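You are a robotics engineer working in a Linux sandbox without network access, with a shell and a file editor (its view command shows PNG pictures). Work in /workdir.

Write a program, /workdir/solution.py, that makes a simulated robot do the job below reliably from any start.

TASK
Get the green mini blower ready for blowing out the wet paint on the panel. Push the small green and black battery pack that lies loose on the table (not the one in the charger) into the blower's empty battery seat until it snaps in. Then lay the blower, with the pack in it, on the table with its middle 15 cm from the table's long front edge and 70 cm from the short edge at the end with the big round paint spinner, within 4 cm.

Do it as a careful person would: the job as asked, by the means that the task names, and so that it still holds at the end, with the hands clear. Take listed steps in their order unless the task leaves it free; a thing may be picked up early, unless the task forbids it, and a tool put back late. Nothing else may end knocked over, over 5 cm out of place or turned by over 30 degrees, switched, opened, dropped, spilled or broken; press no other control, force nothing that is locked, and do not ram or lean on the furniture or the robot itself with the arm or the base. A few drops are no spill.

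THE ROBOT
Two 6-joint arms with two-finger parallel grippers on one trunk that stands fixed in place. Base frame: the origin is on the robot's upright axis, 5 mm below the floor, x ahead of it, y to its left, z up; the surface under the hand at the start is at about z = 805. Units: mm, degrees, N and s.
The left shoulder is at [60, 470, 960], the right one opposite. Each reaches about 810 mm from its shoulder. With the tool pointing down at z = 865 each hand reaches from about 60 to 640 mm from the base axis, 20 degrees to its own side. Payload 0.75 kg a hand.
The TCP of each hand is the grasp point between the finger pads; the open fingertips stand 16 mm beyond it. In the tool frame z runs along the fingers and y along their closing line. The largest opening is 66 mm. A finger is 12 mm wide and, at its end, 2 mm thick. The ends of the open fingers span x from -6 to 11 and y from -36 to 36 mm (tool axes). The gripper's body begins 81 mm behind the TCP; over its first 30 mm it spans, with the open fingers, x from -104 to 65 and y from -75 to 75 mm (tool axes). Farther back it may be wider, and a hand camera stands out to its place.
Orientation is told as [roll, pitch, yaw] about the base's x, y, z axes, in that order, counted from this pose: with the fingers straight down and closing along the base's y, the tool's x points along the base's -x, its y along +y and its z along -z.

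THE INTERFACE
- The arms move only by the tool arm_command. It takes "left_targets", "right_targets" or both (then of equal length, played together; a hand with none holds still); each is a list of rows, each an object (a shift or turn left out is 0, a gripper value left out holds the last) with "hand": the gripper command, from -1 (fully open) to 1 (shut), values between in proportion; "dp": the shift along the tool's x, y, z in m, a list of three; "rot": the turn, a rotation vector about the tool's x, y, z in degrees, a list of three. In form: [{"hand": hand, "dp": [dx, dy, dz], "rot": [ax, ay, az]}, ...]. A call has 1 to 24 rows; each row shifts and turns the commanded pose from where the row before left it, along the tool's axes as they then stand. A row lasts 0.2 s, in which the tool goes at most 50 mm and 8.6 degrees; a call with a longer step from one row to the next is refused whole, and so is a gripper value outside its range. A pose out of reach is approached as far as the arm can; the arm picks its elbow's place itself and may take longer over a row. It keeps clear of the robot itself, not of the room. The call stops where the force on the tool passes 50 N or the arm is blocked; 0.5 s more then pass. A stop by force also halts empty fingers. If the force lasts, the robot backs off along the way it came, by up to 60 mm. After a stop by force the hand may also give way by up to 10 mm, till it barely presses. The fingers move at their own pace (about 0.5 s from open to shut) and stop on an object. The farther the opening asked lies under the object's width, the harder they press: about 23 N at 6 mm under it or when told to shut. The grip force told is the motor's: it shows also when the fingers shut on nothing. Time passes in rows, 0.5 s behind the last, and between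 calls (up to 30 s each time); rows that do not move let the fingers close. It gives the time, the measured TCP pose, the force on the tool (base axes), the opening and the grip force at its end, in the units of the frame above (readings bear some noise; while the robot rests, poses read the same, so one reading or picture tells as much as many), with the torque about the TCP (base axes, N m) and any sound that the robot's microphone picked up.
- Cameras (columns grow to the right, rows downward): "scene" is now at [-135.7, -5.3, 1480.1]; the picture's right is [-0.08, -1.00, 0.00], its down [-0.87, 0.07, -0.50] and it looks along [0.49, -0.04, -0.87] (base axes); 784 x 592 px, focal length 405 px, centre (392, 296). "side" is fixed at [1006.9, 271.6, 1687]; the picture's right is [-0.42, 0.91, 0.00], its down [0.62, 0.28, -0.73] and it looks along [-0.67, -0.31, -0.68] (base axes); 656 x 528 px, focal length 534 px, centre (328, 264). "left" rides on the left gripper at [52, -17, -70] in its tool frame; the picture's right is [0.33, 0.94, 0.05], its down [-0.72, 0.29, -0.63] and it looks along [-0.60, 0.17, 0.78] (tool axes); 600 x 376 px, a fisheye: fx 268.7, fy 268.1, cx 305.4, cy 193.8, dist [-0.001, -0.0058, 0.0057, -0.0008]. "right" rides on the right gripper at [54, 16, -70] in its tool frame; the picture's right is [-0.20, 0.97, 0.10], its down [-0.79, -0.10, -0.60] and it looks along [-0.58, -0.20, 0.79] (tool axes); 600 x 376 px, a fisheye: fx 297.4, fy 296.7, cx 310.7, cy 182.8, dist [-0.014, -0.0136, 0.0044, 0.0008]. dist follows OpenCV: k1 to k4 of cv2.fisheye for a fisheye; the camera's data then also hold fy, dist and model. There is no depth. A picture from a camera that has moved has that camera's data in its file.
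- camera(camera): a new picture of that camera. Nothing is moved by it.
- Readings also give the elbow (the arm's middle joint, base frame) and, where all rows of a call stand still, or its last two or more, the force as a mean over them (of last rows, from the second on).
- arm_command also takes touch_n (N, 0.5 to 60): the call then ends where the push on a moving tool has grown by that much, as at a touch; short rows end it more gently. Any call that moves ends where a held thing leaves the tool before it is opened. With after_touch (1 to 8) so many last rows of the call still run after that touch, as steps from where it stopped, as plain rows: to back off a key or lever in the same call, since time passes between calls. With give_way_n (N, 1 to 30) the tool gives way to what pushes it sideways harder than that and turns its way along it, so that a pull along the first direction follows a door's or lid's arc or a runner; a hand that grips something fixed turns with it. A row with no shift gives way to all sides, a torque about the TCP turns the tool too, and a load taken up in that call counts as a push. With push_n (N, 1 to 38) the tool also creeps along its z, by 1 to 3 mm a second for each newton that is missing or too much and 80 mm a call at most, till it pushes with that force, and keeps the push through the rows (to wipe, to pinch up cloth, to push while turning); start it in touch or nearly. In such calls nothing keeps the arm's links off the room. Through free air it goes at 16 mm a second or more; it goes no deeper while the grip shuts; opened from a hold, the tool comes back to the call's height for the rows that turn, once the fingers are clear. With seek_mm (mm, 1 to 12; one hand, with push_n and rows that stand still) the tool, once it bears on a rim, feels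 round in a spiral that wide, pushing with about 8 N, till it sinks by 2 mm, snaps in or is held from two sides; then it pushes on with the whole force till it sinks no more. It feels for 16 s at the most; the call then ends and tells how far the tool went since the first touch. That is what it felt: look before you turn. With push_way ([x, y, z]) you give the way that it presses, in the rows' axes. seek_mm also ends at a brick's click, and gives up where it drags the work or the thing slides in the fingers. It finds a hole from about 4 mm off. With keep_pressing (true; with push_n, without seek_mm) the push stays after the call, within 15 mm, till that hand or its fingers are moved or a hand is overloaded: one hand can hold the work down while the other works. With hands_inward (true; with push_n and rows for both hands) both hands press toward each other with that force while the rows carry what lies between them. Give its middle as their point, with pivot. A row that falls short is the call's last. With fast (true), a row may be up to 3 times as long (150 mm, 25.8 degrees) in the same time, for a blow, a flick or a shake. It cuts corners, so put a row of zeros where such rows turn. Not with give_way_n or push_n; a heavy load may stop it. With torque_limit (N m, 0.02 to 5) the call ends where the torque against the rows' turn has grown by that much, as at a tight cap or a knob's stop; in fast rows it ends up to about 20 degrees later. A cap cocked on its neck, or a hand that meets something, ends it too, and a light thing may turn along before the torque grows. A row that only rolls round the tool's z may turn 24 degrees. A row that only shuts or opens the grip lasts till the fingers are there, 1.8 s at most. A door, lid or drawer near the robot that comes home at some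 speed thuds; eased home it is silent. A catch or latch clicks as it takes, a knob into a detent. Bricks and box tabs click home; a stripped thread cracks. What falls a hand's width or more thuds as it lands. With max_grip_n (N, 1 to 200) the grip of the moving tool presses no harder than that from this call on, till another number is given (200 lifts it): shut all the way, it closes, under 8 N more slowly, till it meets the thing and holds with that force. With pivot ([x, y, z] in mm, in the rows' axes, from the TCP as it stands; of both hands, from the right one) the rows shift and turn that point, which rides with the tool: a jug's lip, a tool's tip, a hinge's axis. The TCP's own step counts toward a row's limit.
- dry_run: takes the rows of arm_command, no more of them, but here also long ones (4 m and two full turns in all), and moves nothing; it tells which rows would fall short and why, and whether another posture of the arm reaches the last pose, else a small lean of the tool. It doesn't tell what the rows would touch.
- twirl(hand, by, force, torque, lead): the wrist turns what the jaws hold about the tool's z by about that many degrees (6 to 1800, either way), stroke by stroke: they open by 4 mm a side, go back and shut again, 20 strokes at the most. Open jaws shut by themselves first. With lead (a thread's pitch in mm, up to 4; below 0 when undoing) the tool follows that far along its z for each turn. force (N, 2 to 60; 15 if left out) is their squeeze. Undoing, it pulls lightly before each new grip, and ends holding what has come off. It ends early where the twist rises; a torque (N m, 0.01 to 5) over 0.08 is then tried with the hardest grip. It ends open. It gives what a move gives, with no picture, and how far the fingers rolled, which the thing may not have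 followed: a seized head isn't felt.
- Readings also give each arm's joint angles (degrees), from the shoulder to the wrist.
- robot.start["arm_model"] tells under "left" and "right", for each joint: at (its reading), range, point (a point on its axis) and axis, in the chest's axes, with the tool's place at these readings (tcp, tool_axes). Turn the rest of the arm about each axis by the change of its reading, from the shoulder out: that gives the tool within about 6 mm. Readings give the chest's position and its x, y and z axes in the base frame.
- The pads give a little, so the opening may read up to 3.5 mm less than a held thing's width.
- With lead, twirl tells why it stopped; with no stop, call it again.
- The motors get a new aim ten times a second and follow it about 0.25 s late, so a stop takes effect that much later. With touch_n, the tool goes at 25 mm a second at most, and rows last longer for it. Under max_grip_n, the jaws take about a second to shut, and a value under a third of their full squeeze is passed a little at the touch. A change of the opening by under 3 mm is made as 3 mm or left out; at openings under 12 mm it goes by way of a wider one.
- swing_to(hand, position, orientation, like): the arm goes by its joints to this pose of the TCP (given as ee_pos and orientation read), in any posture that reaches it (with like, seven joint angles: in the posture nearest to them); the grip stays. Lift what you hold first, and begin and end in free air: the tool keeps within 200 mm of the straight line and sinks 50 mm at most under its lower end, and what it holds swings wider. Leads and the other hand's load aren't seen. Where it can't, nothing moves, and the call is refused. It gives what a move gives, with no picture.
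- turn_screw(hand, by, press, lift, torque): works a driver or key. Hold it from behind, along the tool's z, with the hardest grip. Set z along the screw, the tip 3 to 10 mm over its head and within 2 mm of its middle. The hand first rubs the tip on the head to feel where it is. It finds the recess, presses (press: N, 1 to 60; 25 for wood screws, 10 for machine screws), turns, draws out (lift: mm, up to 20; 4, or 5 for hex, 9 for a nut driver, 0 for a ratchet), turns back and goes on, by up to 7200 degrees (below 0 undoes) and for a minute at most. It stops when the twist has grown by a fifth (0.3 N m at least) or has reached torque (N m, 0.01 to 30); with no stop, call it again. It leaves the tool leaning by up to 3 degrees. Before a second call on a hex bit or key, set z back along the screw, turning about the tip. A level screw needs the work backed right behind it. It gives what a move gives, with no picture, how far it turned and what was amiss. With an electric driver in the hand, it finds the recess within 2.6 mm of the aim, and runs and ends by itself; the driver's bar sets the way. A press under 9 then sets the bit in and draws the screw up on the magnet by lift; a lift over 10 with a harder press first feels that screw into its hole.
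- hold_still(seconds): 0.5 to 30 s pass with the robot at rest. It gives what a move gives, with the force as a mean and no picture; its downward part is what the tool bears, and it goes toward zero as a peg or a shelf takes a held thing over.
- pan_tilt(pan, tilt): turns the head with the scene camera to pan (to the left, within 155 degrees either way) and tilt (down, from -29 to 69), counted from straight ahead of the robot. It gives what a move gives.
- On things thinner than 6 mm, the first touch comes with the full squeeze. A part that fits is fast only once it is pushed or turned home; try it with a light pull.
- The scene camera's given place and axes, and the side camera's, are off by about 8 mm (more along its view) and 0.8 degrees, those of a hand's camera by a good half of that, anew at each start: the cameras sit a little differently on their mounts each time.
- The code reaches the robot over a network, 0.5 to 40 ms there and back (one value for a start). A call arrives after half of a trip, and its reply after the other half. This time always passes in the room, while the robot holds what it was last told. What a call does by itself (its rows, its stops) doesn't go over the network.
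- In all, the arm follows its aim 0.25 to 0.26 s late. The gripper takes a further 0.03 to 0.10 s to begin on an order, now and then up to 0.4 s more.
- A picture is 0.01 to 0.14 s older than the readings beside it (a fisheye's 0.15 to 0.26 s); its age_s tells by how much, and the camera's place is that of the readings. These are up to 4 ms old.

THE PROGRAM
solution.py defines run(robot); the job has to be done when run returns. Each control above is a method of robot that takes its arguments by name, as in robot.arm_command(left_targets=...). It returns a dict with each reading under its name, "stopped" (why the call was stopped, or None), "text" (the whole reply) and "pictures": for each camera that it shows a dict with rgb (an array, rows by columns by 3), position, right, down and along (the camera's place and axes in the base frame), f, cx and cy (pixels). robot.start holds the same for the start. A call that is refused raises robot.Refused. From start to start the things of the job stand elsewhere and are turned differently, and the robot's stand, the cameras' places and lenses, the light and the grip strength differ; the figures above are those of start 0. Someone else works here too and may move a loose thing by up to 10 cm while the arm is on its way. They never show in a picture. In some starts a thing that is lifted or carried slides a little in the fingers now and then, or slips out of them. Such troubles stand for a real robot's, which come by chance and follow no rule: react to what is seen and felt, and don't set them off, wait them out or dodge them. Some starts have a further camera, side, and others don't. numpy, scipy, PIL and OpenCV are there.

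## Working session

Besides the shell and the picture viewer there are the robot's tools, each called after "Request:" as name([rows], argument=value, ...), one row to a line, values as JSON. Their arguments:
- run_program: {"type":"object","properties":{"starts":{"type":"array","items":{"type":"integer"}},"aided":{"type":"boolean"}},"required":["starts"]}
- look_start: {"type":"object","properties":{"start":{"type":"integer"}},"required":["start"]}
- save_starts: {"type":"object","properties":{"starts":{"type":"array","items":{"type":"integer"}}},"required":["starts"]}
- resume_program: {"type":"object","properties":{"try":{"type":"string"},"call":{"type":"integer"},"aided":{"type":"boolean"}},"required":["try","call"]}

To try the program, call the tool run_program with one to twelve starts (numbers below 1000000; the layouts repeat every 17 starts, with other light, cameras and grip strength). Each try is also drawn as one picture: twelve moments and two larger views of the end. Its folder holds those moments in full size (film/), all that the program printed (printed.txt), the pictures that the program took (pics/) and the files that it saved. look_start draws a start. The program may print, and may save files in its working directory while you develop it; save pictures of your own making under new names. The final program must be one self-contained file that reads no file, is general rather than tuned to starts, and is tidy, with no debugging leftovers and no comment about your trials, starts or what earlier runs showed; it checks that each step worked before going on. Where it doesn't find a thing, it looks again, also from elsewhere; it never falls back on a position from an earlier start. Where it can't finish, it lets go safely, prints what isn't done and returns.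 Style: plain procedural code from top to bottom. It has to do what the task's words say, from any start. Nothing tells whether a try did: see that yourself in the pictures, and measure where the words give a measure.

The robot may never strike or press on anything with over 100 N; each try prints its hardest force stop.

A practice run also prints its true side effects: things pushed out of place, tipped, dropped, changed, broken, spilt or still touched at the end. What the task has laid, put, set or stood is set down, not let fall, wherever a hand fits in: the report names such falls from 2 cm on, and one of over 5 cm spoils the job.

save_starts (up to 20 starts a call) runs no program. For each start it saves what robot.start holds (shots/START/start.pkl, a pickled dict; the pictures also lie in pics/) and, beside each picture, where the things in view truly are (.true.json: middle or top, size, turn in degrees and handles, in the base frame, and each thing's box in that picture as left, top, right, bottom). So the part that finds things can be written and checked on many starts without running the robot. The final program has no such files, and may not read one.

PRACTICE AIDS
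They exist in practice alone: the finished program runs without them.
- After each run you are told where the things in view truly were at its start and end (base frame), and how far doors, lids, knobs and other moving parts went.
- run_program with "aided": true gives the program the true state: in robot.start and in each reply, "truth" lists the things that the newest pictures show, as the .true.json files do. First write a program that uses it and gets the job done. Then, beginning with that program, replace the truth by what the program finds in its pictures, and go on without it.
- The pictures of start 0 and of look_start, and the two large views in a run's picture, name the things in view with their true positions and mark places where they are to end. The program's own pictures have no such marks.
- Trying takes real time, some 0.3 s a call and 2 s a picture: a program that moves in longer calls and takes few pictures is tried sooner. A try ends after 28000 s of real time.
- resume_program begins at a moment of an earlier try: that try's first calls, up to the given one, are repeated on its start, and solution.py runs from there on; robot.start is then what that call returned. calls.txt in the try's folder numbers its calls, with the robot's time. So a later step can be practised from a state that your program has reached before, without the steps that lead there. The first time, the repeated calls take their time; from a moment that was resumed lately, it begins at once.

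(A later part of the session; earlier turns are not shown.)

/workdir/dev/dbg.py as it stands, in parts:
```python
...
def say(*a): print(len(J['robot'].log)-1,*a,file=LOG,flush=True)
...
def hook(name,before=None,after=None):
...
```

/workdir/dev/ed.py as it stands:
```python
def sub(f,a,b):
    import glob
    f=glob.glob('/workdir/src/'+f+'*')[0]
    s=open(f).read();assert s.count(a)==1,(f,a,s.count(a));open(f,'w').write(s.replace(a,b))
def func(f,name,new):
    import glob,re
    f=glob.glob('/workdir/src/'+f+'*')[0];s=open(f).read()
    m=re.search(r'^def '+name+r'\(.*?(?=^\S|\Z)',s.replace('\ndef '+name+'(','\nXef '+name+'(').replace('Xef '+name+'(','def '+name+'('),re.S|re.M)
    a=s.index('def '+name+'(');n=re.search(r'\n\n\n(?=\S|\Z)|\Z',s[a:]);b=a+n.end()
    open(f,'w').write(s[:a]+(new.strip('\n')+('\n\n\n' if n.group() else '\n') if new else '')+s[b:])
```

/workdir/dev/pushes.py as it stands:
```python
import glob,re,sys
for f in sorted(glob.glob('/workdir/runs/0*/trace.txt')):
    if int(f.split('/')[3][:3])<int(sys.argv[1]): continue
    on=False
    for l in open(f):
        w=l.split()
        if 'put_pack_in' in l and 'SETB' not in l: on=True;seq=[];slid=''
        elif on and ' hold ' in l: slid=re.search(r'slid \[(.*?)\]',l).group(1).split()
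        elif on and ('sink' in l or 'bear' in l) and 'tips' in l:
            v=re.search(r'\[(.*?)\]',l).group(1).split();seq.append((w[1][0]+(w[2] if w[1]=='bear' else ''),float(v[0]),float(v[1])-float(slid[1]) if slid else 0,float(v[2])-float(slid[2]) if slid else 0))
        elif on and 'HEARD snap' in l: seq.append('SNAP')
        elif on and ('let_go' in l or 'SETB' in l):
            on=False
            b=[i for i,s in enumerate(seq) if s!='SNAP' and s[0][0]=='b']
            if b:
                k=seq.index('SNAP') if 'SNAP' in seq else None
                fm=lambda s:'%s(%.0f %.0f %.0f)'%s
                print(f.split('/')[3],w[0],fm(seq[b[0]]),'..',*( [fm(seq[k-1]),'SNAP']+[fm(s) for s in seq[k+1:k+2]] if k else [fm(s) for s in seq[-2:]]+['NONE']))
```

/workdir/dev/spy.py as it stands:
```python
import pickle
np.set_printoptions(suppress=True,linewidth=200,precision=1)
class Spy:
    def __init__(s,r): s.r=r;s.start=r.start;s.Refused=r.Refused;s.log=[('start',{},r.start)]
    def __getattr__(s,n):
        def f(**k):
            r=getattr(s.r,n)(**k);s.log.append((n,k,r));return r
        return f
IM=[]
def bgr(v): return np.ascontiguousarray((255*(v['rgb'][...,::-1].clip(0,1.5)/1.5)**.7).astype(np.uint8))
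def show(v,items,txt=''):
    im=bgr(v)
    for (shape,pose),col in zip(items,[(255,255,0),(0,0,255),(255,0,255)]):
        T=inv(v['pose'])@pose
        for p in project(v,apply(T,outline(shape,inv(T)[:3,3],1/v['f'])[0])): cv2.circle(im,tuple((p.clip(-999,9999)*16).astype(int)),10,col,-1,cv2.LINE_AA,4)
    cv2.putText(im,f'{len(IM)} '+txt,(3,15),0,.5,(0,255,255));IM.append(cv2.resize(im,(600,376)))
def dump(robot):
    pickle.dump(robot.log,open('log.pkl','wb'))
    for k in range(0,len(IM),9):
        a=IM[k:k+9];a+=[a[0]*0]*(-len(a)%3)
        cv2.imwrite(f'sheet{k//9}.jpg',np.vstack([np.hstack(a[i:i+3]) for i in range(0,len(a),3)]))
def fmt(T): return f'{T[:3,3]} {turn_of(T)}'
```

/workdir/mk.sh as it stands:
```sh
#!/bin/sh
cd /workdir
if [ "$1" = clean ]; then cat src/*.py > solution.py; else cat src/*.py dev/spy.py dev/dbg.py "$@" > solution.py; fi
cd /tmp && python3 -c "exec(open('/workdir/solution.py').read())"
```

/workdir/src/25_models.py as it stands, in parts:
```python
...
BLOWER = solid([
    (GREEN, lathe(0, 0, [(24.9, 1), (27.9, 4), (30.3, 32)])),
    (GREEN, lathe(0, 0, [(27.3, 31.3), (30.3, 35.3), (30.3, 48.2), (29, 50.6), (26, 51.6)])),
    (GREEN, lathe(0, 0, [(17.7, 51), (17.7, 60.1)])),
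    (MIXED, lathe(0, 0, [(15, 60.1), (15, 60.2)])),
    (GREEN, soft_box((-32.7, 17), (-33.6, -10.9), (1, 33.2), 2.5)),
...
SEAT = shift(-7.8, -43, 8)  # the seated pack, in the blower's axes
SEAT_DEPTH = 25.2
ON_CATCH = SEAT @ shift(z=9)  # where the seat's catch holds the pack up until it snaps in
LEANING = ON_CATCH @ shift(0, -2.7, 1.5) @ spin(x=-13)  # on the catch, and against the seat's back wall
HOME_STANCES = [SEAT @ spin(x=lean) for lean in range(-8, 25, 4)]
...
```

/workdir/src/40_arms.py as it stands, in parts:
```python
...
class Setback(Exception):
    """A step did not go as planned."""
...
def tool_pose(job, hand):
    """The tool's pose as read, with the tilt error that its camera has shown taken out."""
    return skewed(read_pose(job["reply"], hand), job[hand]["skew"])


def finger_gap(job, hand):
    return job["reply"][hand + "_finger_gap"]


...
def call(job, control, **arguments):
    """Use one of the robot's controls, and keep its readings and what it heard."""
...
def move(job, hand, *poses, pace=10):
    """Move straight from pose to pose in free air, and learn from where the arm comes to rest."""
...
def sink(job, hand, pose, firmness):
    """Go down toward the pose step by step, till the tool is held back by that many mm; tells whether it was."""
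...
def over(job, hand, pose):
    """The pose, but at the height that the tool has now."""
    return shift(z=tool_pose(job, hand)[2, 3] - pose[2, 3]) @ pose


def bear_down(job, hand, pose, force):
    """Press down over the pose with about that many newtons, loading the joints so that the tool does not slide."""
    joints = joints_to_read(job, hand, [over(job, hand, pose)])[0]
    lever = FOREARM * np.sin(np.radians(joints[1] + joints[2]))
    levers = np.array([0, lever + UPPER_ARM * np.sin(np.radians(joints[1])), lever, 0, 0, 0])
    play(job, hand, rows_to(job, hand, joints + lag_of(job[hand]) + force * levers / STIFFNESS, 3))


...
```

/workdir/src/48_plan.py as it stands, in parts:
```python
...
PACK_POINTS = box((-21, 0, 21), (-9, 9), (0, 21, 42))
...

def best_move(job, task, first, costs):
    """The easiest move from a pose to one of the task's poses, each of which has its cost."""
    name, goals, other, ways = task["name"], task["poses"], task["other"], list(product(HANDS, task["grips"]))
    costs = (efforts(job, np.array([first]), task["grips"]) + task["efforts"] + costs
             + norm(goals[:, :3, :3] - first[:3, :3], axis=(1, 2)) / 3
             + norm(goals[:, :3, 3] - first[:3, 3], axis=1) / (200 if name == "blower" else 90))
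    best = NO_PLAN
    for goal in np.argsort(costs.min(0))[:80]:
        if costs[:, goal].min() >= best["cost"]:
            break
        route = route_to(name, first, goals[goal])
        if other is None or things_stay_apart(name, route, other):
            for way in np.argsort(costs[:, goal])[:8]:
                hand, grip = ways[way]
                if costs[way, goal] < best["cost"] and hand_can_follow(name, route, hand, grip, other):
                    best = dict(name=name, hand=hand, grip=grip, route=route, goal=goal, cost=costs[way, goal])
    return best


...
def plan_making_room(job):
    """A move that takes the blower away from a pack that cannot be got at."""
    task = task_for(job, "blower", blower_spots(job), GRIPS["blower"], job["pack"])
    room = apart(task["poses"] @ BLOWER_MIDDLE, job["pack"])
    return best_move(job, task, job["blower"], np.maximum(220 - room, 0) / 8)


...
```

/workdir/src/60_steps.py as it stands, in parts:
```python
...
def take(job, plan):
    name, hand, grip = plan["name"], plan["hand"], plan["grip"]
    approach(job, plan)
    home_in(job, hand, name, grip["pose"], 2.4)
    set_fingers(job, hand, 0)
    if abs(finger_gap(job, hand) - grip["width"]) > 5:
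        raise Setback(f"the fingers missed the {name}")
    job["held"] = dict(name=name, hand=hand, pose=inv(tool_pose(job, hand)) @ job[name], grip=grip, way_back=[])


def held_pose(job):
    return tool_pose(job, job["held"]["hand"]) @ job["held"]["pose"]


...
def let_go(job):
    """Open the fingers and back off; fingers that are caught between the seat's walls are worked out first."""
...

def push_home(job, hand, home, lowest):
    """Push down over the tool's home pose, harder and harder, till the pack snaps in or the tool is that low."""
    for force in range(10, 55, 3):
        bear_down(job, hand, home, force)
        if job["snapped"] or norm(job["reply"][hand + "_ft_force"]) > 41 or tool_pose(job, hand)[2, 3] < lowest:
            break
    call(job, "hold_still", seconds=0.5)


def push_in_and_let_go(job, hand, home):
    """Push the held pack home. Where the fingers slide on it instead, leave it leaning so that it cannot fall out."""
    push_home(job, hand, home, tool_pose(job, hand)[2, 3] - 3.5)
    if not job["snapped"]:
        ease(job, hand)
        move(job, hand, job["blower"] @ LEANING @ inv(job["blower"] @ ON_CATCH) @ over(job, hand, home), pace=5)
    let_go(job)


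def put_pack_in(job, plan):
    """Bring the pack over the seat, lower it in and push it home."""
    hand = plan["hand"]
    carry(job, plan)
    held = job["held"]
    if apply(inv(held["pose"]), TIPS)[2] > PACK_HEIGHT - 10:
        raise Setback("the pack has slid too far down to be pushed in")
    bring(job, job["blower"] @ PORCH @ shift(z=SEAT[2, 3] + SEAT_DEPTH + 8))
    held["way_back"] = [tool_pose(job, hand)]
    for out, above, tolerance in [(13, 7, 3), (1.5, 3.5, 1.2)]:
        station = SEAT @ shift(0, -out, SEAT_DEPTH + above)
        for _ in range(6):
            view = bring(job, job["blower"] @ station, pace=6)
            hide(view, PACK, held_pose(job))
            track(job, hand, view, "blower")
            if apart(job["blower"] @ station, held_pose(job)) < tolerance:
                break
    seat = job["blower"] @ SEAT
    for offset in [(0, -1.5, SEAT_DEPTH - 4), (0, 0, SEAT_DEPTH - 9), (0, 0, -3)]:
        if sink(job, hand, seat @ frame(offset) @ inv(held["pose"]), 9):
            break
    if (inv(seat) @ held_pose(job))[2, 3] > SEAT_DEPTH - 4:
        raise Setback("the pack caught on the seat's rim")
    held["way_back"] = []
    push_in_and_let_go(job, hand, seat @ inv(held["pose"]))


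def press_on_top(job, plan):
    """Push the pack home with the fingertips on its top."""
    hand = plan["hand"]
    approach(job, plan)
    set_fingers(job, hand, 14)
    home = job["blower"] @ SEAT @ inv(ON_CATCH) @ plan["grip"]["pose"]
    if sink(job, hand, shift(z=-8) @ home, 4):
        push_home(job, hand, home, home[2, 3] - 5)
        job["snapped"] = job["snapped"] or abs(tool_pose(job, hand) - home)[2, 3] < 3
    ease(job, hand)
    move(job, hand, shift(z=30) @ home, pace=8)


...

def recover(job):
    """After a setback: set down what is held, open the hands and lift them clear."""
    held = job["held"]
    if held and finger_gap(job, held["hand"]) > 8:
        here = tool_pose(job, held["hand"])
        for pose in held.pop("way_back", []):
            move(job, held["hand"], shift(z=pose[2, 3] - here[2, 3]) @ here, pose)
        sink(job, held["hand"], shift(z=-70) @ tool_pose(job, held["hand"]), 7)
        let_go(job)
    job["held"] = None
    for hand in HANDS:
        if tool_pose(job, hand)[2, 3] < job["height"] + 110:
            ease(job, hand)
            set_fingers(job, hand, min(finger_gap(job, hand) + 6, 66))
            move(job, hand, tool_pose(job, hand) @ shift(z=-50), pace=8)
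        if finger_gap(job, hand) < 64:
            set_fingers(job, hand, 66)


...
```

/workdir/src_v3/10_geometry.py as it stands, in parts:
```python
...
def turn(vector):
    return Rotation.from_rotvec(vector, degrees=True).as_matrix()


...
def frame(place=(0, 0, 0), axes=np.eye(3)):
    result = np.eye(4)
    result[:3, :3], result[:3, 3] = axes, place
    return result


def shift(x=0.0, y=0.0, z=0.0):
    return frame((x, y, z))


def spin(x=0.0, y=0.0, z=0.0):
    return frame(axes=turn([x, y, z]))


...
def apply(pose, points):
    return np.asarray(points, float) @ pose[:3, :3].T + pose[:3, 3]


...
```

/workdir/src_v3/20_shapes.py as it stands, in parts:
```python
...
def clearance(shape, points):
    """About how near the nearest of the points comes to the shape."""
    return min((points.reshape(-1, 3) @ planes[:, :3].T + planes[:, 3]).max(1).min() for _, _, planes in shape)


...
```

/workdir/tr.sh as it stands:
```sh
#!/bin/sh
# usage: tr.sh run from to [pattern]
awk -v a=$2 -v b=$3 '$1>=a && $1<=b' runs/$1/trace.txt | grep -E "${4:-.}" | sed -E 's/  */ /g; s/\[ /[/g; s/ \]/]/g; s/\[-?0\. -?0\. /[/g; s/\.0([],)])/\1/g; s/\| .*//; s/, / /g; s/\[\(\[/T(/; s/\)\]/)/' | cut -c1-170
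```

```bash
cd /workdir && cat dev/drop.py dev/weak.py; ./tr.sh 030_start54 170 330 'TAKE|SETB|HEARD|MODE| seat |sink|bear|press|straigh|pack-seat|put_pack|hold' | head -40; echo;  ./tr.sh 029_start50 455 560 'TAKE|SETB|HEARD|MODE| seat |sink|bear|press|straigh|pack-seat|put_pack' | head -30; python3 dev/pushes.py 5 | head -40
```

```text
_ppi=put_pack_in
def put_pack_in(job,plan):
    if J.get('dropped'): return _ppi(job,plan)
    h=plan['hand'];carry(job,plan);J['dropped']=1
    mode=int(abs(job['robot'].start['pictures']['scene']['f'])*1000+abs(job['robot'].start['left_ee_pos'][0])*10)%5;say('MODE',mode)
    S=job['blower']@SEAT
    if mode<3: bring(job, job["blower"] @ PORCH @ shift(z=SEAT[2, 3] + SEAT_DEPTH + 4))
    if mode==1: bring(job,S@shift(0,-8,SEAT_DEPTH+6))
    if mode==2: bring(job,S@shift(4,-1,SEAT_DEPTH+6))
    if mode==3: bring(job,job['blower']@PORCH@shift(0,-20,14)@spin(x=30))
    if mode==4: bring(job,job['blower']@PORCH@shift(0,-15,14)@spin(x=-30))
    set_fingers(job,h,60);job['held']=None
    raise Setback('test drop')
_pil=push_in_and_let_go
def push_in_and_let_go(job,hand,home):
    if not J.get('weakened'):
        call(job,'arm_command',**{hand+'_targets':[{'hand':1},{},{}]},max_grip_n=9)
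        say('weak gap',finger_gap(job,hand),job['reply'][hand+'_grip_force'])
    try: _pil(job,hand,home)
    finally:
        J['weakened']=1
        call(job,'arm_command',**{hand+'_targets':[{}]},max_grip_n=200)
170 hold 0.97 slid [-0. 1.3 -0.2] [-0.7 0.7 0.6] T(453 -113 854] 63 1)
172 hold 0.80 slid [0.2 1.5 -0.6] [-0.7 0.3 0.5] T(430 -103 853] 63 1)
172 pack-seat [-0.3 -14.3 33.] [-0. 0.2 -0.1]
174 hold 1.00 slid [0. 1.5 -0.4] [-0.3 0.4 0.4] T(418 -97 849] 63 1)
174 pack-seat [-1. -1. 29.] [-0.3 0.1 0.1]
178 sink False tips-seat [1.2 -0.4 49.9] z 864.0 F [1.8 1.3 4.8] short 0.3
181 sink False tips-seat [0.5 1.5 45.3] z 859.4 F [-5.8 -7.4 3.6] short 0.7
189 sink True tips-seat [3.4 0.4 35.7] z 849.7 F [-8.7 -9.4 13.3] short 10.2
190 bear 10 tips-seat [1.6 0.9 31.9] z 846.0 F [2.9 4 8.6]
207 seat votes 958/1136 [2. 0. 0.] [-8. 0. 0.] TRUE mid [4.] tilt 9
207 TAKE blower right width 41 lean 8 roll -0 cost 0.0 [384. -65.7 790.1] [63.9] -> [384. -65.7 790.1] [63.9]
223 HEARD snap
225 sink True tips-seat [1.4 -40.5 28.4] z 842.2 F [10.3 9.1 17.6] short 30.6
239 seat votes 345/529 [-2. 0. 0.] [0.] TRUE mid [-0. -2. 0.] tilt 1
239 TAKE blower left width 18 lean -14 roll 20 cost 7.9 [424.2 -85.9 790.1] [63.9] -> [443.4 202.6 791.2] [125.7]
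253 hold 0.87 slid [0.7 0.1 -0.5] [-0. -0.1 0.5] T(438 -60 829] 63 0)
255 hold 0.88 slid [0.6 0.1 -0.6] [-0.1 0.2 0.4] T(437 17 838] 80 1)
257 hold 0.92 slid [0.5 0.1 -0.5] [-0.1 0.6 0.3] T(436 90 840] 96 1)
259 hold 0.93 slid [0.5 0.1 -0.5] [0.1 1. 0.2] T(431 165 840] 111 2)
261 hold 0.92 slid [0.4 0.1 -0.5] [0. 1.4 0.] T(429 233 841] 127 2)
272 sink True tips-seat [58.6 57.6 0.6] z 834.4 F [-0.4 0.4 11.3] short 19.7
285 seat votes 450/502 [0.] [4. 0. 0.] TRUE mid [-1. -1. 0.] tilt 1

456 pack-seat [0.4 -8.4 34.4] [-0.2 1.7 0.2]
458 pack-seat [-0.3 -2.1 26.5] [-0.1 -1.2 -0.2]
461 sink False tips-seat [-0.7 -2.3 52.1] z 876.2 F [-14.2 -17.7 -1.2] short 1.9
464 sink False tips-seat [0.1 -2. 47.6] z 871.7 F [-7.8 -10.6 2.4] short 2.4
469 sink True tips-seat [2.1 -0.9 44.8] z 868.9 F [-0.3 -2 9.7] short 18.8
470 bear 10 tips-seat [-0.6 -1.7 39.2] z 863.3 F [-1.2 -2.7 4.6]
486 seat votes 1165/1281 [0. -2.4 9.] [-12. 0. 0.] TRUE mid [-0. 2. 10.] tilt 10
486 press_on_top
501 sink True tips-seat [0.6 3.1 51.9] z 876.1 F [1 2.4 10.7] short 18.1
502 bear 10 tips-seat [0.4 -0.3 50.6] z 874.8 F [-6.1 -9.8 9.9]
503 bear 13 tips-seat [0.5 -1.6 49.5] z 873.7 F [-9.4 -13.9 11.4]
504 bear 16 tips-seat [0.8 -1.2 49.2] z 873.4 F [4.6 5.3 19.5]
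505 HEARD snap
505 bear 19 tips-seat [-0.6 -2.1 41.9] z 866.1 F [3.4 2.9 15.7]
520 seat votes 503/503 [0.] [4. 0. 0.] TRUE mid [-1. -1. 0.] tilt 0
520 TAKE blower left width 35 lean 20 roll 0 cost 5.5 [385.1 -19. 798.8] [20.8] -> [435.3 277.1 799.] [-157.6]
558 sink True tips-seat [8.8 43.4 29.1] z 872.1 F [-0.6 0.9 8.8] short 22.5
016_start14 122 b10(-1 -0 36) .. b26(-1 -0 35) SNAP b30(-4 -1 28)
016_start17 127 b10(3 0 36) .. b38(-0 -1 35) SNAP b42(-4 -2 28)
016_start18 209 b10(1 1 36) .. b26(1 -0 34) SNAP b30(-0 -2 29)
016_start19 128 b10(1 -1 38) .. b34(-2 -3 30) b38(-2 -3 30) NONE
016_start22 129 b10(3 -1 36) .. b34(2 -1 35) SNAP b38(-2 0 27)
016_start24 169 b10(3 0 36) .. b22(2 -0 36) SNAP b26(-2 -1 28)
016_start25 314 b10(1 -0 30) .. b10(1 -0 30) SNAP b14(0 -0 29)
016_start28 125 b10(-1 -1 37) .. b26(-1 -1 34) SNAP b30(-3 -2 27)
016_start30 248 b10(-0 -1 37) .. b26(-1 -1 37) SNAP b30(-4 -3 30)
021_start19 168 b10(2 0 36) .. b46(-3 -2 24) b50(-3 -2 24) NONE
021_start21 124 b10(2 0 36) .. b42(1 0 34) SNAP b46(-4 -2 28)
021_start23 125 b10(2 -0 34) .. b26(2 -0 34) SNAP b30(-1 -1 28)
021_start24 126 b10(2 0 36) .. b22(-0 0 33) SNAP b26(-3 1 28)
021_start26 118 b10(2 0 37) .. b34(1 -0 35) SNAP b38(-2 -2 27)
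021_start27 225 b10(-0 1 34) .. b18(-0 1 34) SNAP b22(-1 -1 27)
021_start29 122 b10(2 -0 36) .. b22(2 -1 35) SNAP b26(-1 -2 28)
021_start31 129 b10(5 0 36) .. b30(2 -0 34) SNAP b34(-2 -1 27)
021_start32 137 b10(0 -0 35) .. b30(-1 -0 34) SNAP b34(-4 -2 26)
021_start33 167 b10(2 0 37) .. b26(2 -0 36) SNAP b30(0 -1 28)
023_start19 224 b10(2 1 39) .. b28(1 -0 38) b31(-3 -3 31) NONE
024_start34 127 b10(3 -0 38) .. b25(0 -1 37) b28(0 -2 34) NONE
024_start35 123 b10(-1 -2 32) .. s(2 1 36) b10(-1 -2 32) NONE
024_start37 158 b10(1 -1 38) .. b31(-0 -1 37) SNAP b34(-4 -0 29)
024_start38 189 b10(3 1 37) .. b31(1 -1 36) SNAP b34(-3 -2 29)
024_start39 138 b10(1 -1 33) .. s(3 0 37) b10(1 -1 33) NONE
024_start40 124 b10(1 0 33) .. b13(0 0 33) b16(0 0 32) NONE
024_start41 185 b10(0 0 40) .. b28(-0 -2 37) b31(-1 -7 29) NONE
024_start42 190 b10(1 0 37) .. b16(-1 -1 34) b19(-2 -1 29) NONE
028_start43 457 b10(5 0 38) .. b28(2 0 37) SNAP b31(-2 1 30)
028_start44 446 b10(2 0 31) .. s(2 1 47) SNAP s(2 1 31)
028_start45 336 b10(2 1 36) .. b25(1 -0 36) SNAP b28(-2 -2 28)
028_start46 185 b10(1 1 37) .. b28(1 1 36) SNAP b31(-2 -1 29)
028_start47 358 b10(0 -0 32) .. s(1 0 33) SNAP b10(0 -0 32)
028_start48 260 b10(1 -0 37) .. b28(-0 -1 36) SNAP b31(-3 -2 29)
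028_start49 398 b10(2 0 34) .. b25(-2 0 28) SNAP
029_start50 473 b10(-1 -1 39) .. s(2 0 45) b10(-1 -1 39) NONE
029_start51 281 b10(1 0 38) .. b28(0 0 37) SNAP b31(-4 -1 30)
029_start52 258 b10(-1 0 39) .. b31(-2 -0 39) SNAP b34(-4 -2 31)
029_start55 806 b10(-0 0 34) .. b10(-0 0 34) SNAP b13(-1 -1 30)
030_start47 183 b10(1 1 30) .. s(0 -0 46) SNAP s(1 1 30)
```

```bash
cd /workdir && ./tr.sh 032_start207 267 296; cat dev/lib.py | head -40; cat dev/ed.py
```

```text
267 search blower head 0.84 [400.4 -112.4 790.3] [63.7] T(416 -85 822] 63 0) 
267 table [210. 911.4 790.3] [5.7] goal [428.8 229.7 790.3]
267 miss 316.7914065955687
270 search blower hand 0.80 [397.6 -108.8 790.2] [-0. -0.2 64.8] T(416 -85 822] 63 0) 
270 seat votes 1161/1687 None TRUE mid [-1. -22. -16.] tilt 102
270 track right blower 0.82 [397.1 -108.9 790.3] [64.8] skew [-0.4 1.4] T(416 -85 822] 63 0)
275 search pack head 0.38 [442.6 -152.9 790.3] [44.4] 
278 search blower hand 0.79 [397.3 -109.7 790.6] [0.3 0. 64.9] T(416 -85 822] 63 0) 
278 search pack hand 0.82 [434.3 -130.1 793.7] [81.1 43.5 44.2] T(452 -148 805] 56 102) 
278 !! SETBACK next_step no safe way is found to move the blower or the pack
278 == step; snapped False
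283 search blower head 0.84 [400.5 -112.3 790.3] [64.] T(416 -85 822] 63 0) 
283 table [210. 911.4 790.3] [5.7] goal [428.8 229.7 790.3]
283 miss 316.5582707855307
286 search blower hand 0.81 [397.5 -109. 790.] [-0.2 -0.2 64.6] T(416 -85 822] 63 0) 
286 seat votes 1192/1686 None TRUE mid [-1. -22. -16.] tilt 102
286 track right blower 0.84 [396.9 -108.9 790.4] [64.6] skew [-0.5 1.5] T(416 -85 822] 63 0)
291 search pack head 0.39 [443.4 -152.4 790.4] [-128.3] 
293 search blower hand 0.80 [396.8 -109.8 790.5] [-0.2 0.2 64.6] T(416 -85 822] 63 0) 
293 search pack hand 0.65 [435. -133.2 798.7] [80. 44. 45.2] T(452 -148 805] 56 102) 
295 search blower hand 0.79 [397.1 -109. 790.7] [0.3 -0. 64.9] T(416 -85 822] 63 0) 
295 search pack hand 0.84 [434.2 -129.5 794.4] [81.8 43.6 43.8] T(452 -148 805] 56 102) 
295 TAKE blower right width 35 lean -0 roll 0 cost 2.9 [397.4 -109.6 790.3] [64.9] -> [414.3 -329.5 790.4] [-94.3]
import glob,pickle,json,time,sys
for f in sorted(glob.glob('/workdir/src/*.py')): exec(compile(open(f).read(),f,'exec'))
np.set_printoptions(suppress=True,linewidth=200,precision=2)
def rtool(r,h): return frame(r[h+'_ee_pos'],Rotation.from_euler('xyz',r[h+'_orientation'],degrees=True).as_matrix()@np.diag([-1.,1,-1]))
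def bgr(v): return np.ascontiguousarray((255*(v['rgb'][...,::-1].clip(0,1.5)/1.5)**.7).astype(np.uint8))
def draw(v,items,sc=2,half=None,txt=''):
    U=[]
    for shape,pose in items:
        T=inv(v['pose'])@pose;U.append(project(v,apply(T,outline(shape,inv(T)[:3,3],1/v['f'])[0])))
    im=bgr(v);im[v['free']<1]=im[v['free']<1]//2+np.uint8([60,0,60])
    if half is None: c=np.array(im.shape[1::-1])//2;hx,hy=c
    else: c=((U[0].min(0)+U[0].max(0))/2).astype(int);hx,hy=(half,half) if np.isscalar(half) else half
    M=np.array([[sc,0,-(c[0]-hx)*sc],[0,sc,-(c[1]-hy)*sc]],float)
    im=cv2.warpAffine(im,M,(int(2*hx*sc),int(2*hy*sc)),flags=cv2.INTER_CUBIC)
    for uv,col in zip(U,[(255,255,0),(0,0,255),(255,0,255)]):
        for p in uv: cv2.circle(im,tuple(((M@[*p,1])*16).astype(int)),16,col,-1,cv2.LINE_AA,4)
    cv2.putText(im,txt,(3,15),0,.5,(0,255,255))
    return im
def sheet(ims,n,out='m1.png'):
    ims=list(ims)
    while len(ims)%n: ims.append(ims[0]*0)
    cv2.imwrite(out,np.vstack([np.hstack(ims[i:i+n]) for i in range(0,len(ims),n)]))
def truth(i):
    T={}
    for f in glob.glob(f'/workdir/shots/{i}/pics/*.true.json'):
        for t in json.load(open(f))['things']: T[t['name']]=t
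    return T
def true_poses(T):
    b=T['mini blower'];p=T['battery pack'];t=T['pouring table front'];z=t['top'][2]
    return (shift(*b['centre'][:2],z)@spin(z=b['yaw'])@shift(-30.5,4),shift(*p['centre'][:2],z)@spin(z=p['yaw']),shift(*t['top'])@spin(z=t['yaw']+90)@shift(-125.5,920.8))

def load_view(d):
    view=prepare(d['pic']);view['pose']=d['pose'].copy();view['free']=np.float32(d['free'])
    import copy
    return dict(copy.deepcopy(d['job']),reply=d['reply']),view
def fmt(T): return f'{T[:3,3].round(1)} {turn_of(T).round(1)}' if T is not None else None
def sub(f,a,b):
    import glob
    f=glob.glob('/workdir/src/'+f+'*')[0]
    s=open(f).read();assert s.count(a)==1,(f,a,s.count(a));open(f,'w').write(s.replace(a,b))
def func(f,name,new):
    import glob,re
    f=glob.glob('/workdir/src/'+f+'*')[0];s=open(f).read()
    m=re.search(r'^def '+name+r'\(.*?(?=^\S|\Z)',s.replace('\ndef '+name+'(','\nXef '+name+'(').replace('Xef '+name+'(','def '+name+'('),re.S|re.M)
    a=s.index('def '+name+'(');n=re.search(r'\n\n\n(?=\S|\Z)|\Z',s[a:]);b=a+n.end()
    open(f,'w').write(s[:a]+(new.strip('\n')+('\n\n\n' if n.group() else '\n') if new else '')+s[b:])
```

```bash
cd /workdir && cp -r src src_v4 && cat > dev/t8.py <<'E'
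exec(open('/workdir/dev/lib.py').read())
job=dict(height=790.3,table=shift(210,911.4,790.3)@spin(z=5.7),blower=frame((397.3,-109.7,790.6),turn([0,0,64.9])),pack=frame((434.3,-130.1,793.7),turn([81.1,43.5,44.2])))
import collections
C=collections.Counter()
for n in('things_stay_apart','hand_can_follow'):
    def mk(f,n):
        def g(*a):
            r=f(*a);C[n,bool(r)]+=1;return r
        return g
    globals()[n]=mk(globals()[n],n)
for f in (plan_blower_to_pack,plan_standing_pack,plan_making_room):
    C.clear();t=time.time();p=f(job);print(f.__name__,p['cost'],dict(C),round(time.time()-t,1))
print(clearance(BLOWER,apply(inv(shift(z=14)@job['blower'])@job['pack'],PACK_POINTS)))
print(apply(inv(job['blower'])@job['pack'],PACK_POINTS))
E
python3 dev/t8.py
```

```text
plan_blower_to_pack inf {} 0.4
plan_standing_pack inf {('things_stay_apart', False): 28, ('things_stay_apart', True): 52, ('hand_can_follow', False): 376} 1.8
plan_making_room inf {('things_stay_apart', False): 80} 0.5
2.8874738914827347
[[-23.58 -39.2   -5.88]
 [-26.69 -59.96  -5.52]
 [-29.8  -80.73  -5.16]
 [-23.52 -38.9   12.11]
 [-26.63 -59.66  12.47]
 [-29.74 -80.43  12.83]
 [ -2.81 -42.31  -5.9 ]
 [ -5.92 -63.08  -5.54]
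 [ -9.03 -83.84  -5.18]
 [ -2.75 -42.01  12.1 ]
 [ -5.86 -62.77  12.46]
 [ -8.97 -83.54  12.82]
 [ 17.96 -45.42  -5.91]
 [ 14.85 -66.19  -5.55]
 [ 11.74 -86.95  -5.19]
 [ 18.02 -45.12  12.08]
 [ 14.91 -65.88  12.45]
 [ 11.8  -86.65  12.81]]
```

```bash
cd /workdir && python3 - <<'E'
exec(open('dev/ed.py').read())
sub('48','''def best_move(job, task, first, costs):
    """The easiest move from a pose to one of the task's poses, each of which has its cost."""''','''def best_move(job, task, first, costs, most=80):
    """The easiest move from a pose to one of the task's poses, each with its cost; at most so many are checked."""''')
sub('48','np.argsort(costs.min(0))[:80]','np.argsort(costs.min(0))[:most]')
sub('48','np.maximum(220 - room, 0) / 8)','np.maximum(220 - room, 0) / 8, len(room))')
sub('25','''ON_CATCH = SEAT @ shift(z=9)  # where the seat's catch holds the pack up until it snaps in
''','''CATCH_HEIGHT = 9  # the seat's catch holds the pack up until it snaps in
ON_CATCH = SEAT @ shift(z=CATCH_HEIGHT)
''')
func('60','push_home','''
def push_home(job, hand, home, give):
    """Push down over the tool's home pose, harder and harder, till the pack snaps in.

    The push also ends where the fingers slide: on past their home, or by give mm once the push is firm."""
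    for force in range(10, 55, 3):
        bear_down(job, hand, home, force)
        height = (tool_pose(job, hand) - home)[2, 3]
        if force < 20:
            lowest = np.clip(height - give, -5, CATCH_HEIGHT - give)
        if job["snapped"] or height < lowest or norm(job["reply"][hand + "_ft_force"]) > 41:
            break
    call(job, "hold_still", seconds=0.5)
''')
sub('60','push_home(job, hand, home, tool_pose(job, hand)[2, 3] - 3.5)','push_home(job, hand, home, 3.5)')
sub('60','push_home(job, hand, home, home[2, 3] - 5)','push_home(job, hand, home, 14)')
sub('60','''    held["way_back"] = [tool_pose(job, hand)]
''','''    held["way back"] = [tool_pose(job, hand), over(job, hand, plan["route"][0] @ inv(held["pose"]))]
''')
sub('60','''    held["way_back"] = []
''','''    del held["way back"]
''')
sub('60',', grip=grip, way_back=[])',', grip=grip)')
sub('60','''def recover(job):
    """After a setback: set down what is held, open the hands and lift them clear."""
    held = job["held"]
    if held and finger_gap(job, held["hand"]) > 8:
        here = tool_pose(job, held["hand"])
        for pose in held.pop("way_back", []):
            move(job, held["hand"], shift(z=pose[2, 3] - here[2, 3]) @ here, pose)
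        sink(job, held["hand"], shift(z=-70) @ tool_pose(job, held["hand"]), 7)
        let_go(job)
''','''def put_back(job):
    """Set the held thing down where it is, or at the first place on its way back where it reaches the table."""
    hand = job["held"]["hand"]
    for pose in job["held"].pop("way back", [tool_pose(job, hand)]):
        here = tool_pose(job, hand)
        move(job, hand, shift(z=(pose - here)[2, 3]) @ here, pose)
        sink(job, hand, shift(z=-70) @ pose, 7)
        if held_pose(job)[2, 3] < job["height"] + 5:
            break
    let_go(job)


def recover(job):
    """After a setback: set down what is held, open the hands and lift them clear."""
    if job["held"] and finger_gap(job, job["held"]["hand"]) > 8:
        put_back(job)
''')
E
./mk.sh
```

```text
(no output)
```

Request:
run_program(starts=[207,213,214,215,216,217,218,219,220], aided=true)

```text
start 207: the program ran to its end; ended at 281 s after 186 calls; force stops 0; side effects: none; picture: runs/033_start207/film.png
truly, at the start (base frame, mm): mini blower middle [396.0, 56.0, 822.0], turned -172.0 degrees; pouring table front top [425.0, 7.0, 792.0], turned -84.0 degrees; blower switch middle [429.0, 17.0, 846.0], turned to 8.0 degrees (shut 8.0, open -8.0); battery pack middle [466.0, -174.0, 813.0], turned -68.0 degrees; blower impeller middle [427.0, 57.0, 847.0], turned to -0.0 degrees (shut 0.0, open 360.0); bottle cap middle [572.0, 448.0, 969.0], turned -105.0 degrees; pouring medium bottle middle [572.0, 448.0, 883.0], turned -105.0 degrees; crimson paint pot middle [691.0, -298.0, 816.0], turned -24.0 degrees; crimson paint lid middle [691.0, -298.0, 797.0], turned -24.0 degrees
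truly, at the end (base frame, mm): mini blower middle [432.0, 228.0, 822.0], turned 94.0 degrees; pouring table front top [425.0, 7.0, 792.0], turned -84.0 degrees; bottle cap middle [572.0, 448.0, 969.0], turned -105.0 degrees
truly, parts that move: blower switch turns from 8 (shut) to -8 (open) degrees: 8 at the start, 8 to 8 on the way, 8 at the end; blower impeller turns from 0 (shut) to 360 (open) degrees: -0 at the start, -0 to -0 on the way, -0 at the end; spinner speed dial turns from 0 (shut) to 180 (open) degrees: 0 at the start, 0 to 0 on the way, 0 at the end
The pack is snapped in and the blower lies on its place.

start 213: the program ran to its end; ended at 263 s after 173 calls; force stops 0; side effects: none; picture: runs/033_start213/film.png
truly, at the start (base frame, mm): mini blower middle [418.0, -25.0, 835.0], turned 96.0 degrees; pouring table front top [383.0, -53.0, 804.0], turned -89.0 degrees; blower switch middle [377.0, -55.0, 858.0], turned to 8.0 degrees (shut 8.0, open -8.0); blower impeller middle [416.0, -56.0, 860.0], turned to 0.0 degrees (shut 0.0, open 360.0); battery pack middle [411.0, -224.0, 825.0], turned -113.0 degrees; bottle cap middle [594.0, 303.0, 987.0], turned -50.0 degrees; washing-up liquid bottle middle [594.0, 303.0, 898.0], turned -50.0 degrees
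truly, at the end (base frame, mm): mini blower middle [403.0, 163.0, 835.0], turned -13.0 degrees; pouring table front top [383.0, -53.0, 804.0], turned -89.0 degrees; blower switch middle [387.0, 211.0, 858.0], turned to 8.0 degrees (shut 8.0, open -8.0)
truly, parts that move: blower switch turns from 8 (shut) to -8 (open) degrees: 8 at the start, 8 to 8 on the way, 8 at the end; blower impeller turns from 0 (shut) to 360 (open) degrees: 0 at the start, 0 to 0 on the way, -0 at the end
The pack is snapped in and the blower lies on its place.

start 214: the program ran to its end; ended at 581 s after 386 calls; force stops 0; side effects: none; picture: runs/033_start214/film.png
truly, at the start (base frame, mm): mini blower middle [583.0, -15.0, 830.0], turned 27.0 degrees; pouring table front top [535.0, -12.0, 799.0], turned -97.0 degrees; battery pack middle [533.0, -180.0, 820.0], turned -40.0 degrees; blower impeller middle [554.0, -25.0, 855.0], turned to -0.0 degrees (shut 0.0, open 360.0); blower switch middle [540.0, 12.0, 854.0], turned to 8.0 degrees (shut 8.0, open -8.0)
truly, at the end (base frame, mm): mini blower middle [585.0, 201.0, 830.0], turned -37.0 degrees; pouring table front top [535.0, -12.0, 799.0], turned -97.0 degrees
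truly, parts that move: blower impeller turns from 0 (shut) to 360 (open) degrees: -0 at the start, -0 to -0 on the way, -0 at the end; blower switch turns from 8 (shut) to -8 (open) degrees: 8 at the start, 8 to 8 on the way, 8 at the end; spinner speed dial turns from 0 (shut) to 180 (open) degrees: 0 at the start, 0 to 0 on the way, 0 at the end
Setback: the blower has been moved
Setback: the pack has slid too far down to be pushed in
The pack is snapped in and the blower lies on its place.

start 215: the program ran to its end; ended at 285 s after 186 calls; force stops 0; side effects: none; picture: runs/033_start215/film.png
truly, at the start (base frame, mm): mini blower middle [447.0, 43.0, 834.0], turned 96.0 degrees; pouring table front top [400.0, 44.0, 804.0], turned -96.0 degrees; blower switch middle [406.0, 13.0, 858.0], turned to 8.0 degrees (shut 8.0, open -8.0); battery pack middle [397.0, -125.0, 825.0], turned -84.0 degrees; blower impeller middle [446.0, 12.0, 859.0], turned to -0.0 degrees (shut 0.0, open 360.0); bottle cap middle [497.0, 477.0, 986.0], turned -44.0 degrees; crimson paint pot middle [596.0, -310.0, 828.0], turned -36.0 degrees; washing-up liquid bottle middle [497.0, 477.0, 898.0], turned -44.0 degrees; crimson paint lid middle [596.0, -310.0, 809.0], turned -36.0 degrees
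truly, at the end (base frame, mm): mini blower middle [441.0, 249.0, 834.0], turned 30.0 degrees; pouring table front top [400.0, 44.0, 804.0], turned -96.0 degrees; bottle cap middle [497.0, 477.0, 986.0], turned -44.0 degrees; blower switch middle [396.0, 273.0, 858.0], turned to 8.0 degrees (shut 8.0, open -8.0); washing-up liquid bottle middle [497.0, 477.0, 898.0], turned -44.0 degrees; blower impeller middle [412.0, 237.0, 859.0], turned to 0.0 degrees (shut 0.0, open 360.0)
truly, parts that move: blower switch turns from 8 (shut) to -8 (open) degrees: 8 at the start, 8 to 8 on the way, 8 at the end; blower impeller turns from 0 (shut) to 360 (open) degrees: -0 at the start, -0 to -0 on the way, 0 at the end
The pack is snapped in and the blower lies on its place.

start 216: the program ran to its end; ended at 277 s after 182 calls; force stops 0; side effects: none; picture: runs/033_start216/film.png
truly, at the start (base frame, mm): mini blower middle [384.0, -75.0, 840.0], turned -80.0 degrees; pouring table front top [383.0, -24.0, 810.0], turned -87.0 degrees; blower impeller middle [383.0, -44.0, 865.0], turned to -0.0 degrees (shut 0.0, open 360.0); blower switch middle [423.0, -41.0, 864.0], turned to 8.0 degrees (shut 8.0, open -8.0); battery pack middle [400.0, -211.0, 831.0], turned -74.0 degrees; bottle cap middle [599.0, 385.0, 987.0], turned -33.0 degrees; pouring medium bottle middle [599.0, 385.0, 901.0], turned -33.0 degrees
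truly, at the end (base frame, mm): mini blower middle [399.0, 192.0, 840.0], turned 92.0 degrees; pouring table front top [383.0, -24.0, 810.0], turned -87.0 degrees
truly, parts that move: blower impeller turns from 0 (shut) to 360 (open) degrees: -0 at the start, -0 to -0 on the way, -0 at the end; blower switch turns from 8 (shut) to -8 (open) degrees: 8 at the start, 8 to 8 on the way, 8 at the end; spinner speed dial turns from 0 (shut) to 180 (open) degrees: 0 at the start, 0 to 0 on the way, 0 at the end
The pack is snapped in and the blower lies on its place.

start 217: the program ran to its end; ended at 328 s after 212 calls; force stops 0; side effects: none; picture: runs/033_start217/film.png
truly, at the start (base frame, mm): mini blower middle [371.0, -60.0, 840.0], turned 108.0 degrees; pouring table front top [362.0, -37.0, 809.0], turned -91.0 degrees; blower switch middle [338.0, -98.0, 863.0], turned to 8.0 degrees (shut 8.0, open -8.0); blower impeller middle [377.0, -90.0, 865.0], turned to -0.0 degrees (shut 0.0, open 360.0); battery pack middle [370.0, -213.0, 830.0], turned -42.0 degrees; wet painted panel middle [713.0, 18.0, 826.0], turned -62.0 degrees; crimson paint pot middle [590.0, -371.0, 833.0], turned -31.0 degrees; bottle cap middle [406.0, 553.0, 987.0], turned 60.0 degrees
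truly, at the end (base frame, mm): mini blower middle [388.0, 186.0, 840.0], turned -1.0 degrees; pouring table front top [362.0, -37.0, 809.0], turned -91.0 degrees; bottle cap middle [406.0, 553.0, 987.0], turned 60.0 degrees; pouring medium bottle middle [406.0, 553.0, 901.0], turned 60.0 degrees; blower switch middle [362.0, 230.0, 863.0], turned to 8.0 degrees (shut 8.0, open -8.0); blower impeller middle [358.0, 190.0, 865.0], turned to -0.0 degrees (shut 0.0, open 360.0)
truly, parts that move: blower switch turns from 8 (shut) to -8 (open) degrees: 8 at the start, 8 to 8 on the way, 8 at the end; blower impeller turns from 0 (shut) to 360 (open) degrees: -0 at the start, -0 to -0 on the way, -0 at the end
Setback: stopped in row 5 (right hand): the held thing left the tool; the commanded pose is now the measured one
The pack is snapped in and the blower lies on its place.

start 218: the program ran to its end; ended at 274 s after 189 calls; force stops 0; side effects: none; picture: runs/033_start218/film.png
truly, at the start (base frame, mm): mini blower middle [438.0, 14.0, 822.0], turned -70.0 degrees; pouring table front top [391.0, -92.0, 791.0], turned -86.0 degrees; blower impeller middle [432.0, 44.0, 846.0], turned to -0.0 degrees (shut 0.0, open 360.0); blower switch middle [470.0, 54.0, 845.0], turned to 8.0 degrees (shut 8.0, open -8.0); battery pack middle [426.0, -283.0, 812.0], turned -57.0 degrees; bottle cap middle [640.0, -210.0, 976.0], turned 162.0 degrees; washing-up liquid bottle middle [640.0, -210.0, 888.0], turned 162.0 degrees
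truly, at the end (base frame, mm): mini blower middle [397.0, 125.0, 822.0], turned -10.0 degrees; pouring table front top [391.0, -92.0, 791.0], turned -86.0 degrees
truly, parts that move: blower impeller turns from 0 (shut) to 360 (open) degrees: -0 at the start, -0 to -0 on the way, 0 at the end; blower switch turns from 8 (shut) to -8 (open) degrees: 8 at the start, 8 to 8 on the way, 8 at the end
The pack is snapped in and the blower lies on its place.

start 219: the program ran to its end; ended at 267 s after 183 calls; force stops 0; side effects: none; picture: runs/033_start219/film.png
truly, at the start (base frame, mm): mini blower middle [433.0, -1.0, 834.0], turned 85.0 degrees; pouring table front top [385.0, -69.0, 804.0], turned -86.0 degrees; blower switch middle [388.0, -24.0, 858.0], turned to 8.0 degrees (shut 8.0, open -8.0); blower impeller middle [427.0, -31.0, 859.0], turned to -0.0 degrees (shut 0.0, open 360.0); battery pack middle [427.0, -247.0, 825.0], turned -49.0 degrees; washing-up liquid bottle middle [593.0, 319.0, 898.0], turned -159.0 degrees
truly, at the end (base frame, mm): mini blower middle [394.0, 147.0, 834.0], turned 41.0 degrees; pouring table front top [385.0, -69.0, 804.0], turned -86.0 degrees
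truly, parts that move: blower switch turns from 8 (shut) to -8 (open) degrees: 8 at the start, 8 to 8 on the way, 8 at the end; blower impeller turns from 0 (shut) to 360 (open) degrees: -0 at the start, -0 to -0 on the way, -0 at the end
The pack is snapped in and the blower lies on its place.

start 220: the program ran to its end; ended at 432 s after 281 calls; force stops 0; side effects: none; picture: runs/033_start220/film.png
truly, at the start (base frame, mm): mini blower middle [410.0, 83.0, 832.0], turned -103.0 degrees; pouring table front top [386.0, 42.0, 802.0], turned -87.0 degrees; battery pack middle [415.0, -141.0, 823.0], turned -108.0 degrees; blower impeller middle [420.0, 111.0, 857.0], turned to -0.0 degrees (shut 0.0, open 360.0); blower switch middle [458.0, 99.0, 856.0], turned to 8.0 degrees (shut 8.0, open -8.0); bottle cap middle [441.0, 525.0, 984.0], turned -2.0 degrees; washing-up liquid bottle middle [441.0, 525.0, 896.0], turned -2.0 degrees; crimson paint pot middle [634.0, -277.0, 826.0], turned -27.0 degrees; crimson paint lid middle [634.0, -277.0, 807.0], turned -27.0 degrees
truly, at the end (base frame, mm): mini blower middle [399.0, 260.0, 832.0], turned 35.0 degrees; pouring table front top [386.0, 42.0, 802.0], turned -87.0 degrees; bottle cap middle [441.0, 525.0, 984.0], turned -2.0 degrees; blower switch middle [352.0, 281.0, 856.0], turned to 8.0 degrees (shut 8.0, open -8.0); washing-up liquid bottle middle [441.0, 525.0, 896.0], turned -2.0 degrees; blower impeller middle [371.0, 246.0, 857.0], turned to -0.0 degrees (shut 0.0, open 360.0)
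truly, parts that move: blower impeller turns from 0 (shut) to 360 (open) degrees: -0 at the start, -0 to -0 on the way, -0 at the end; blower switch turns from 8 (shut) to -8 (open) degrees: 8 at the start, 8 to 8 on the way, 8 at the end; spinner speed dial turns from 0 (shut) to 180 (open) degrees: 0 at the start, 0 to 0 on the way, 0 at the end
Setback: stopped in row 12 (right hand): the held thing left the tool; the commanded pose is now the measured one
Setback: the pack has slid too far down to be pushed in
The pack is snapped in and the blower lies on its place.
```

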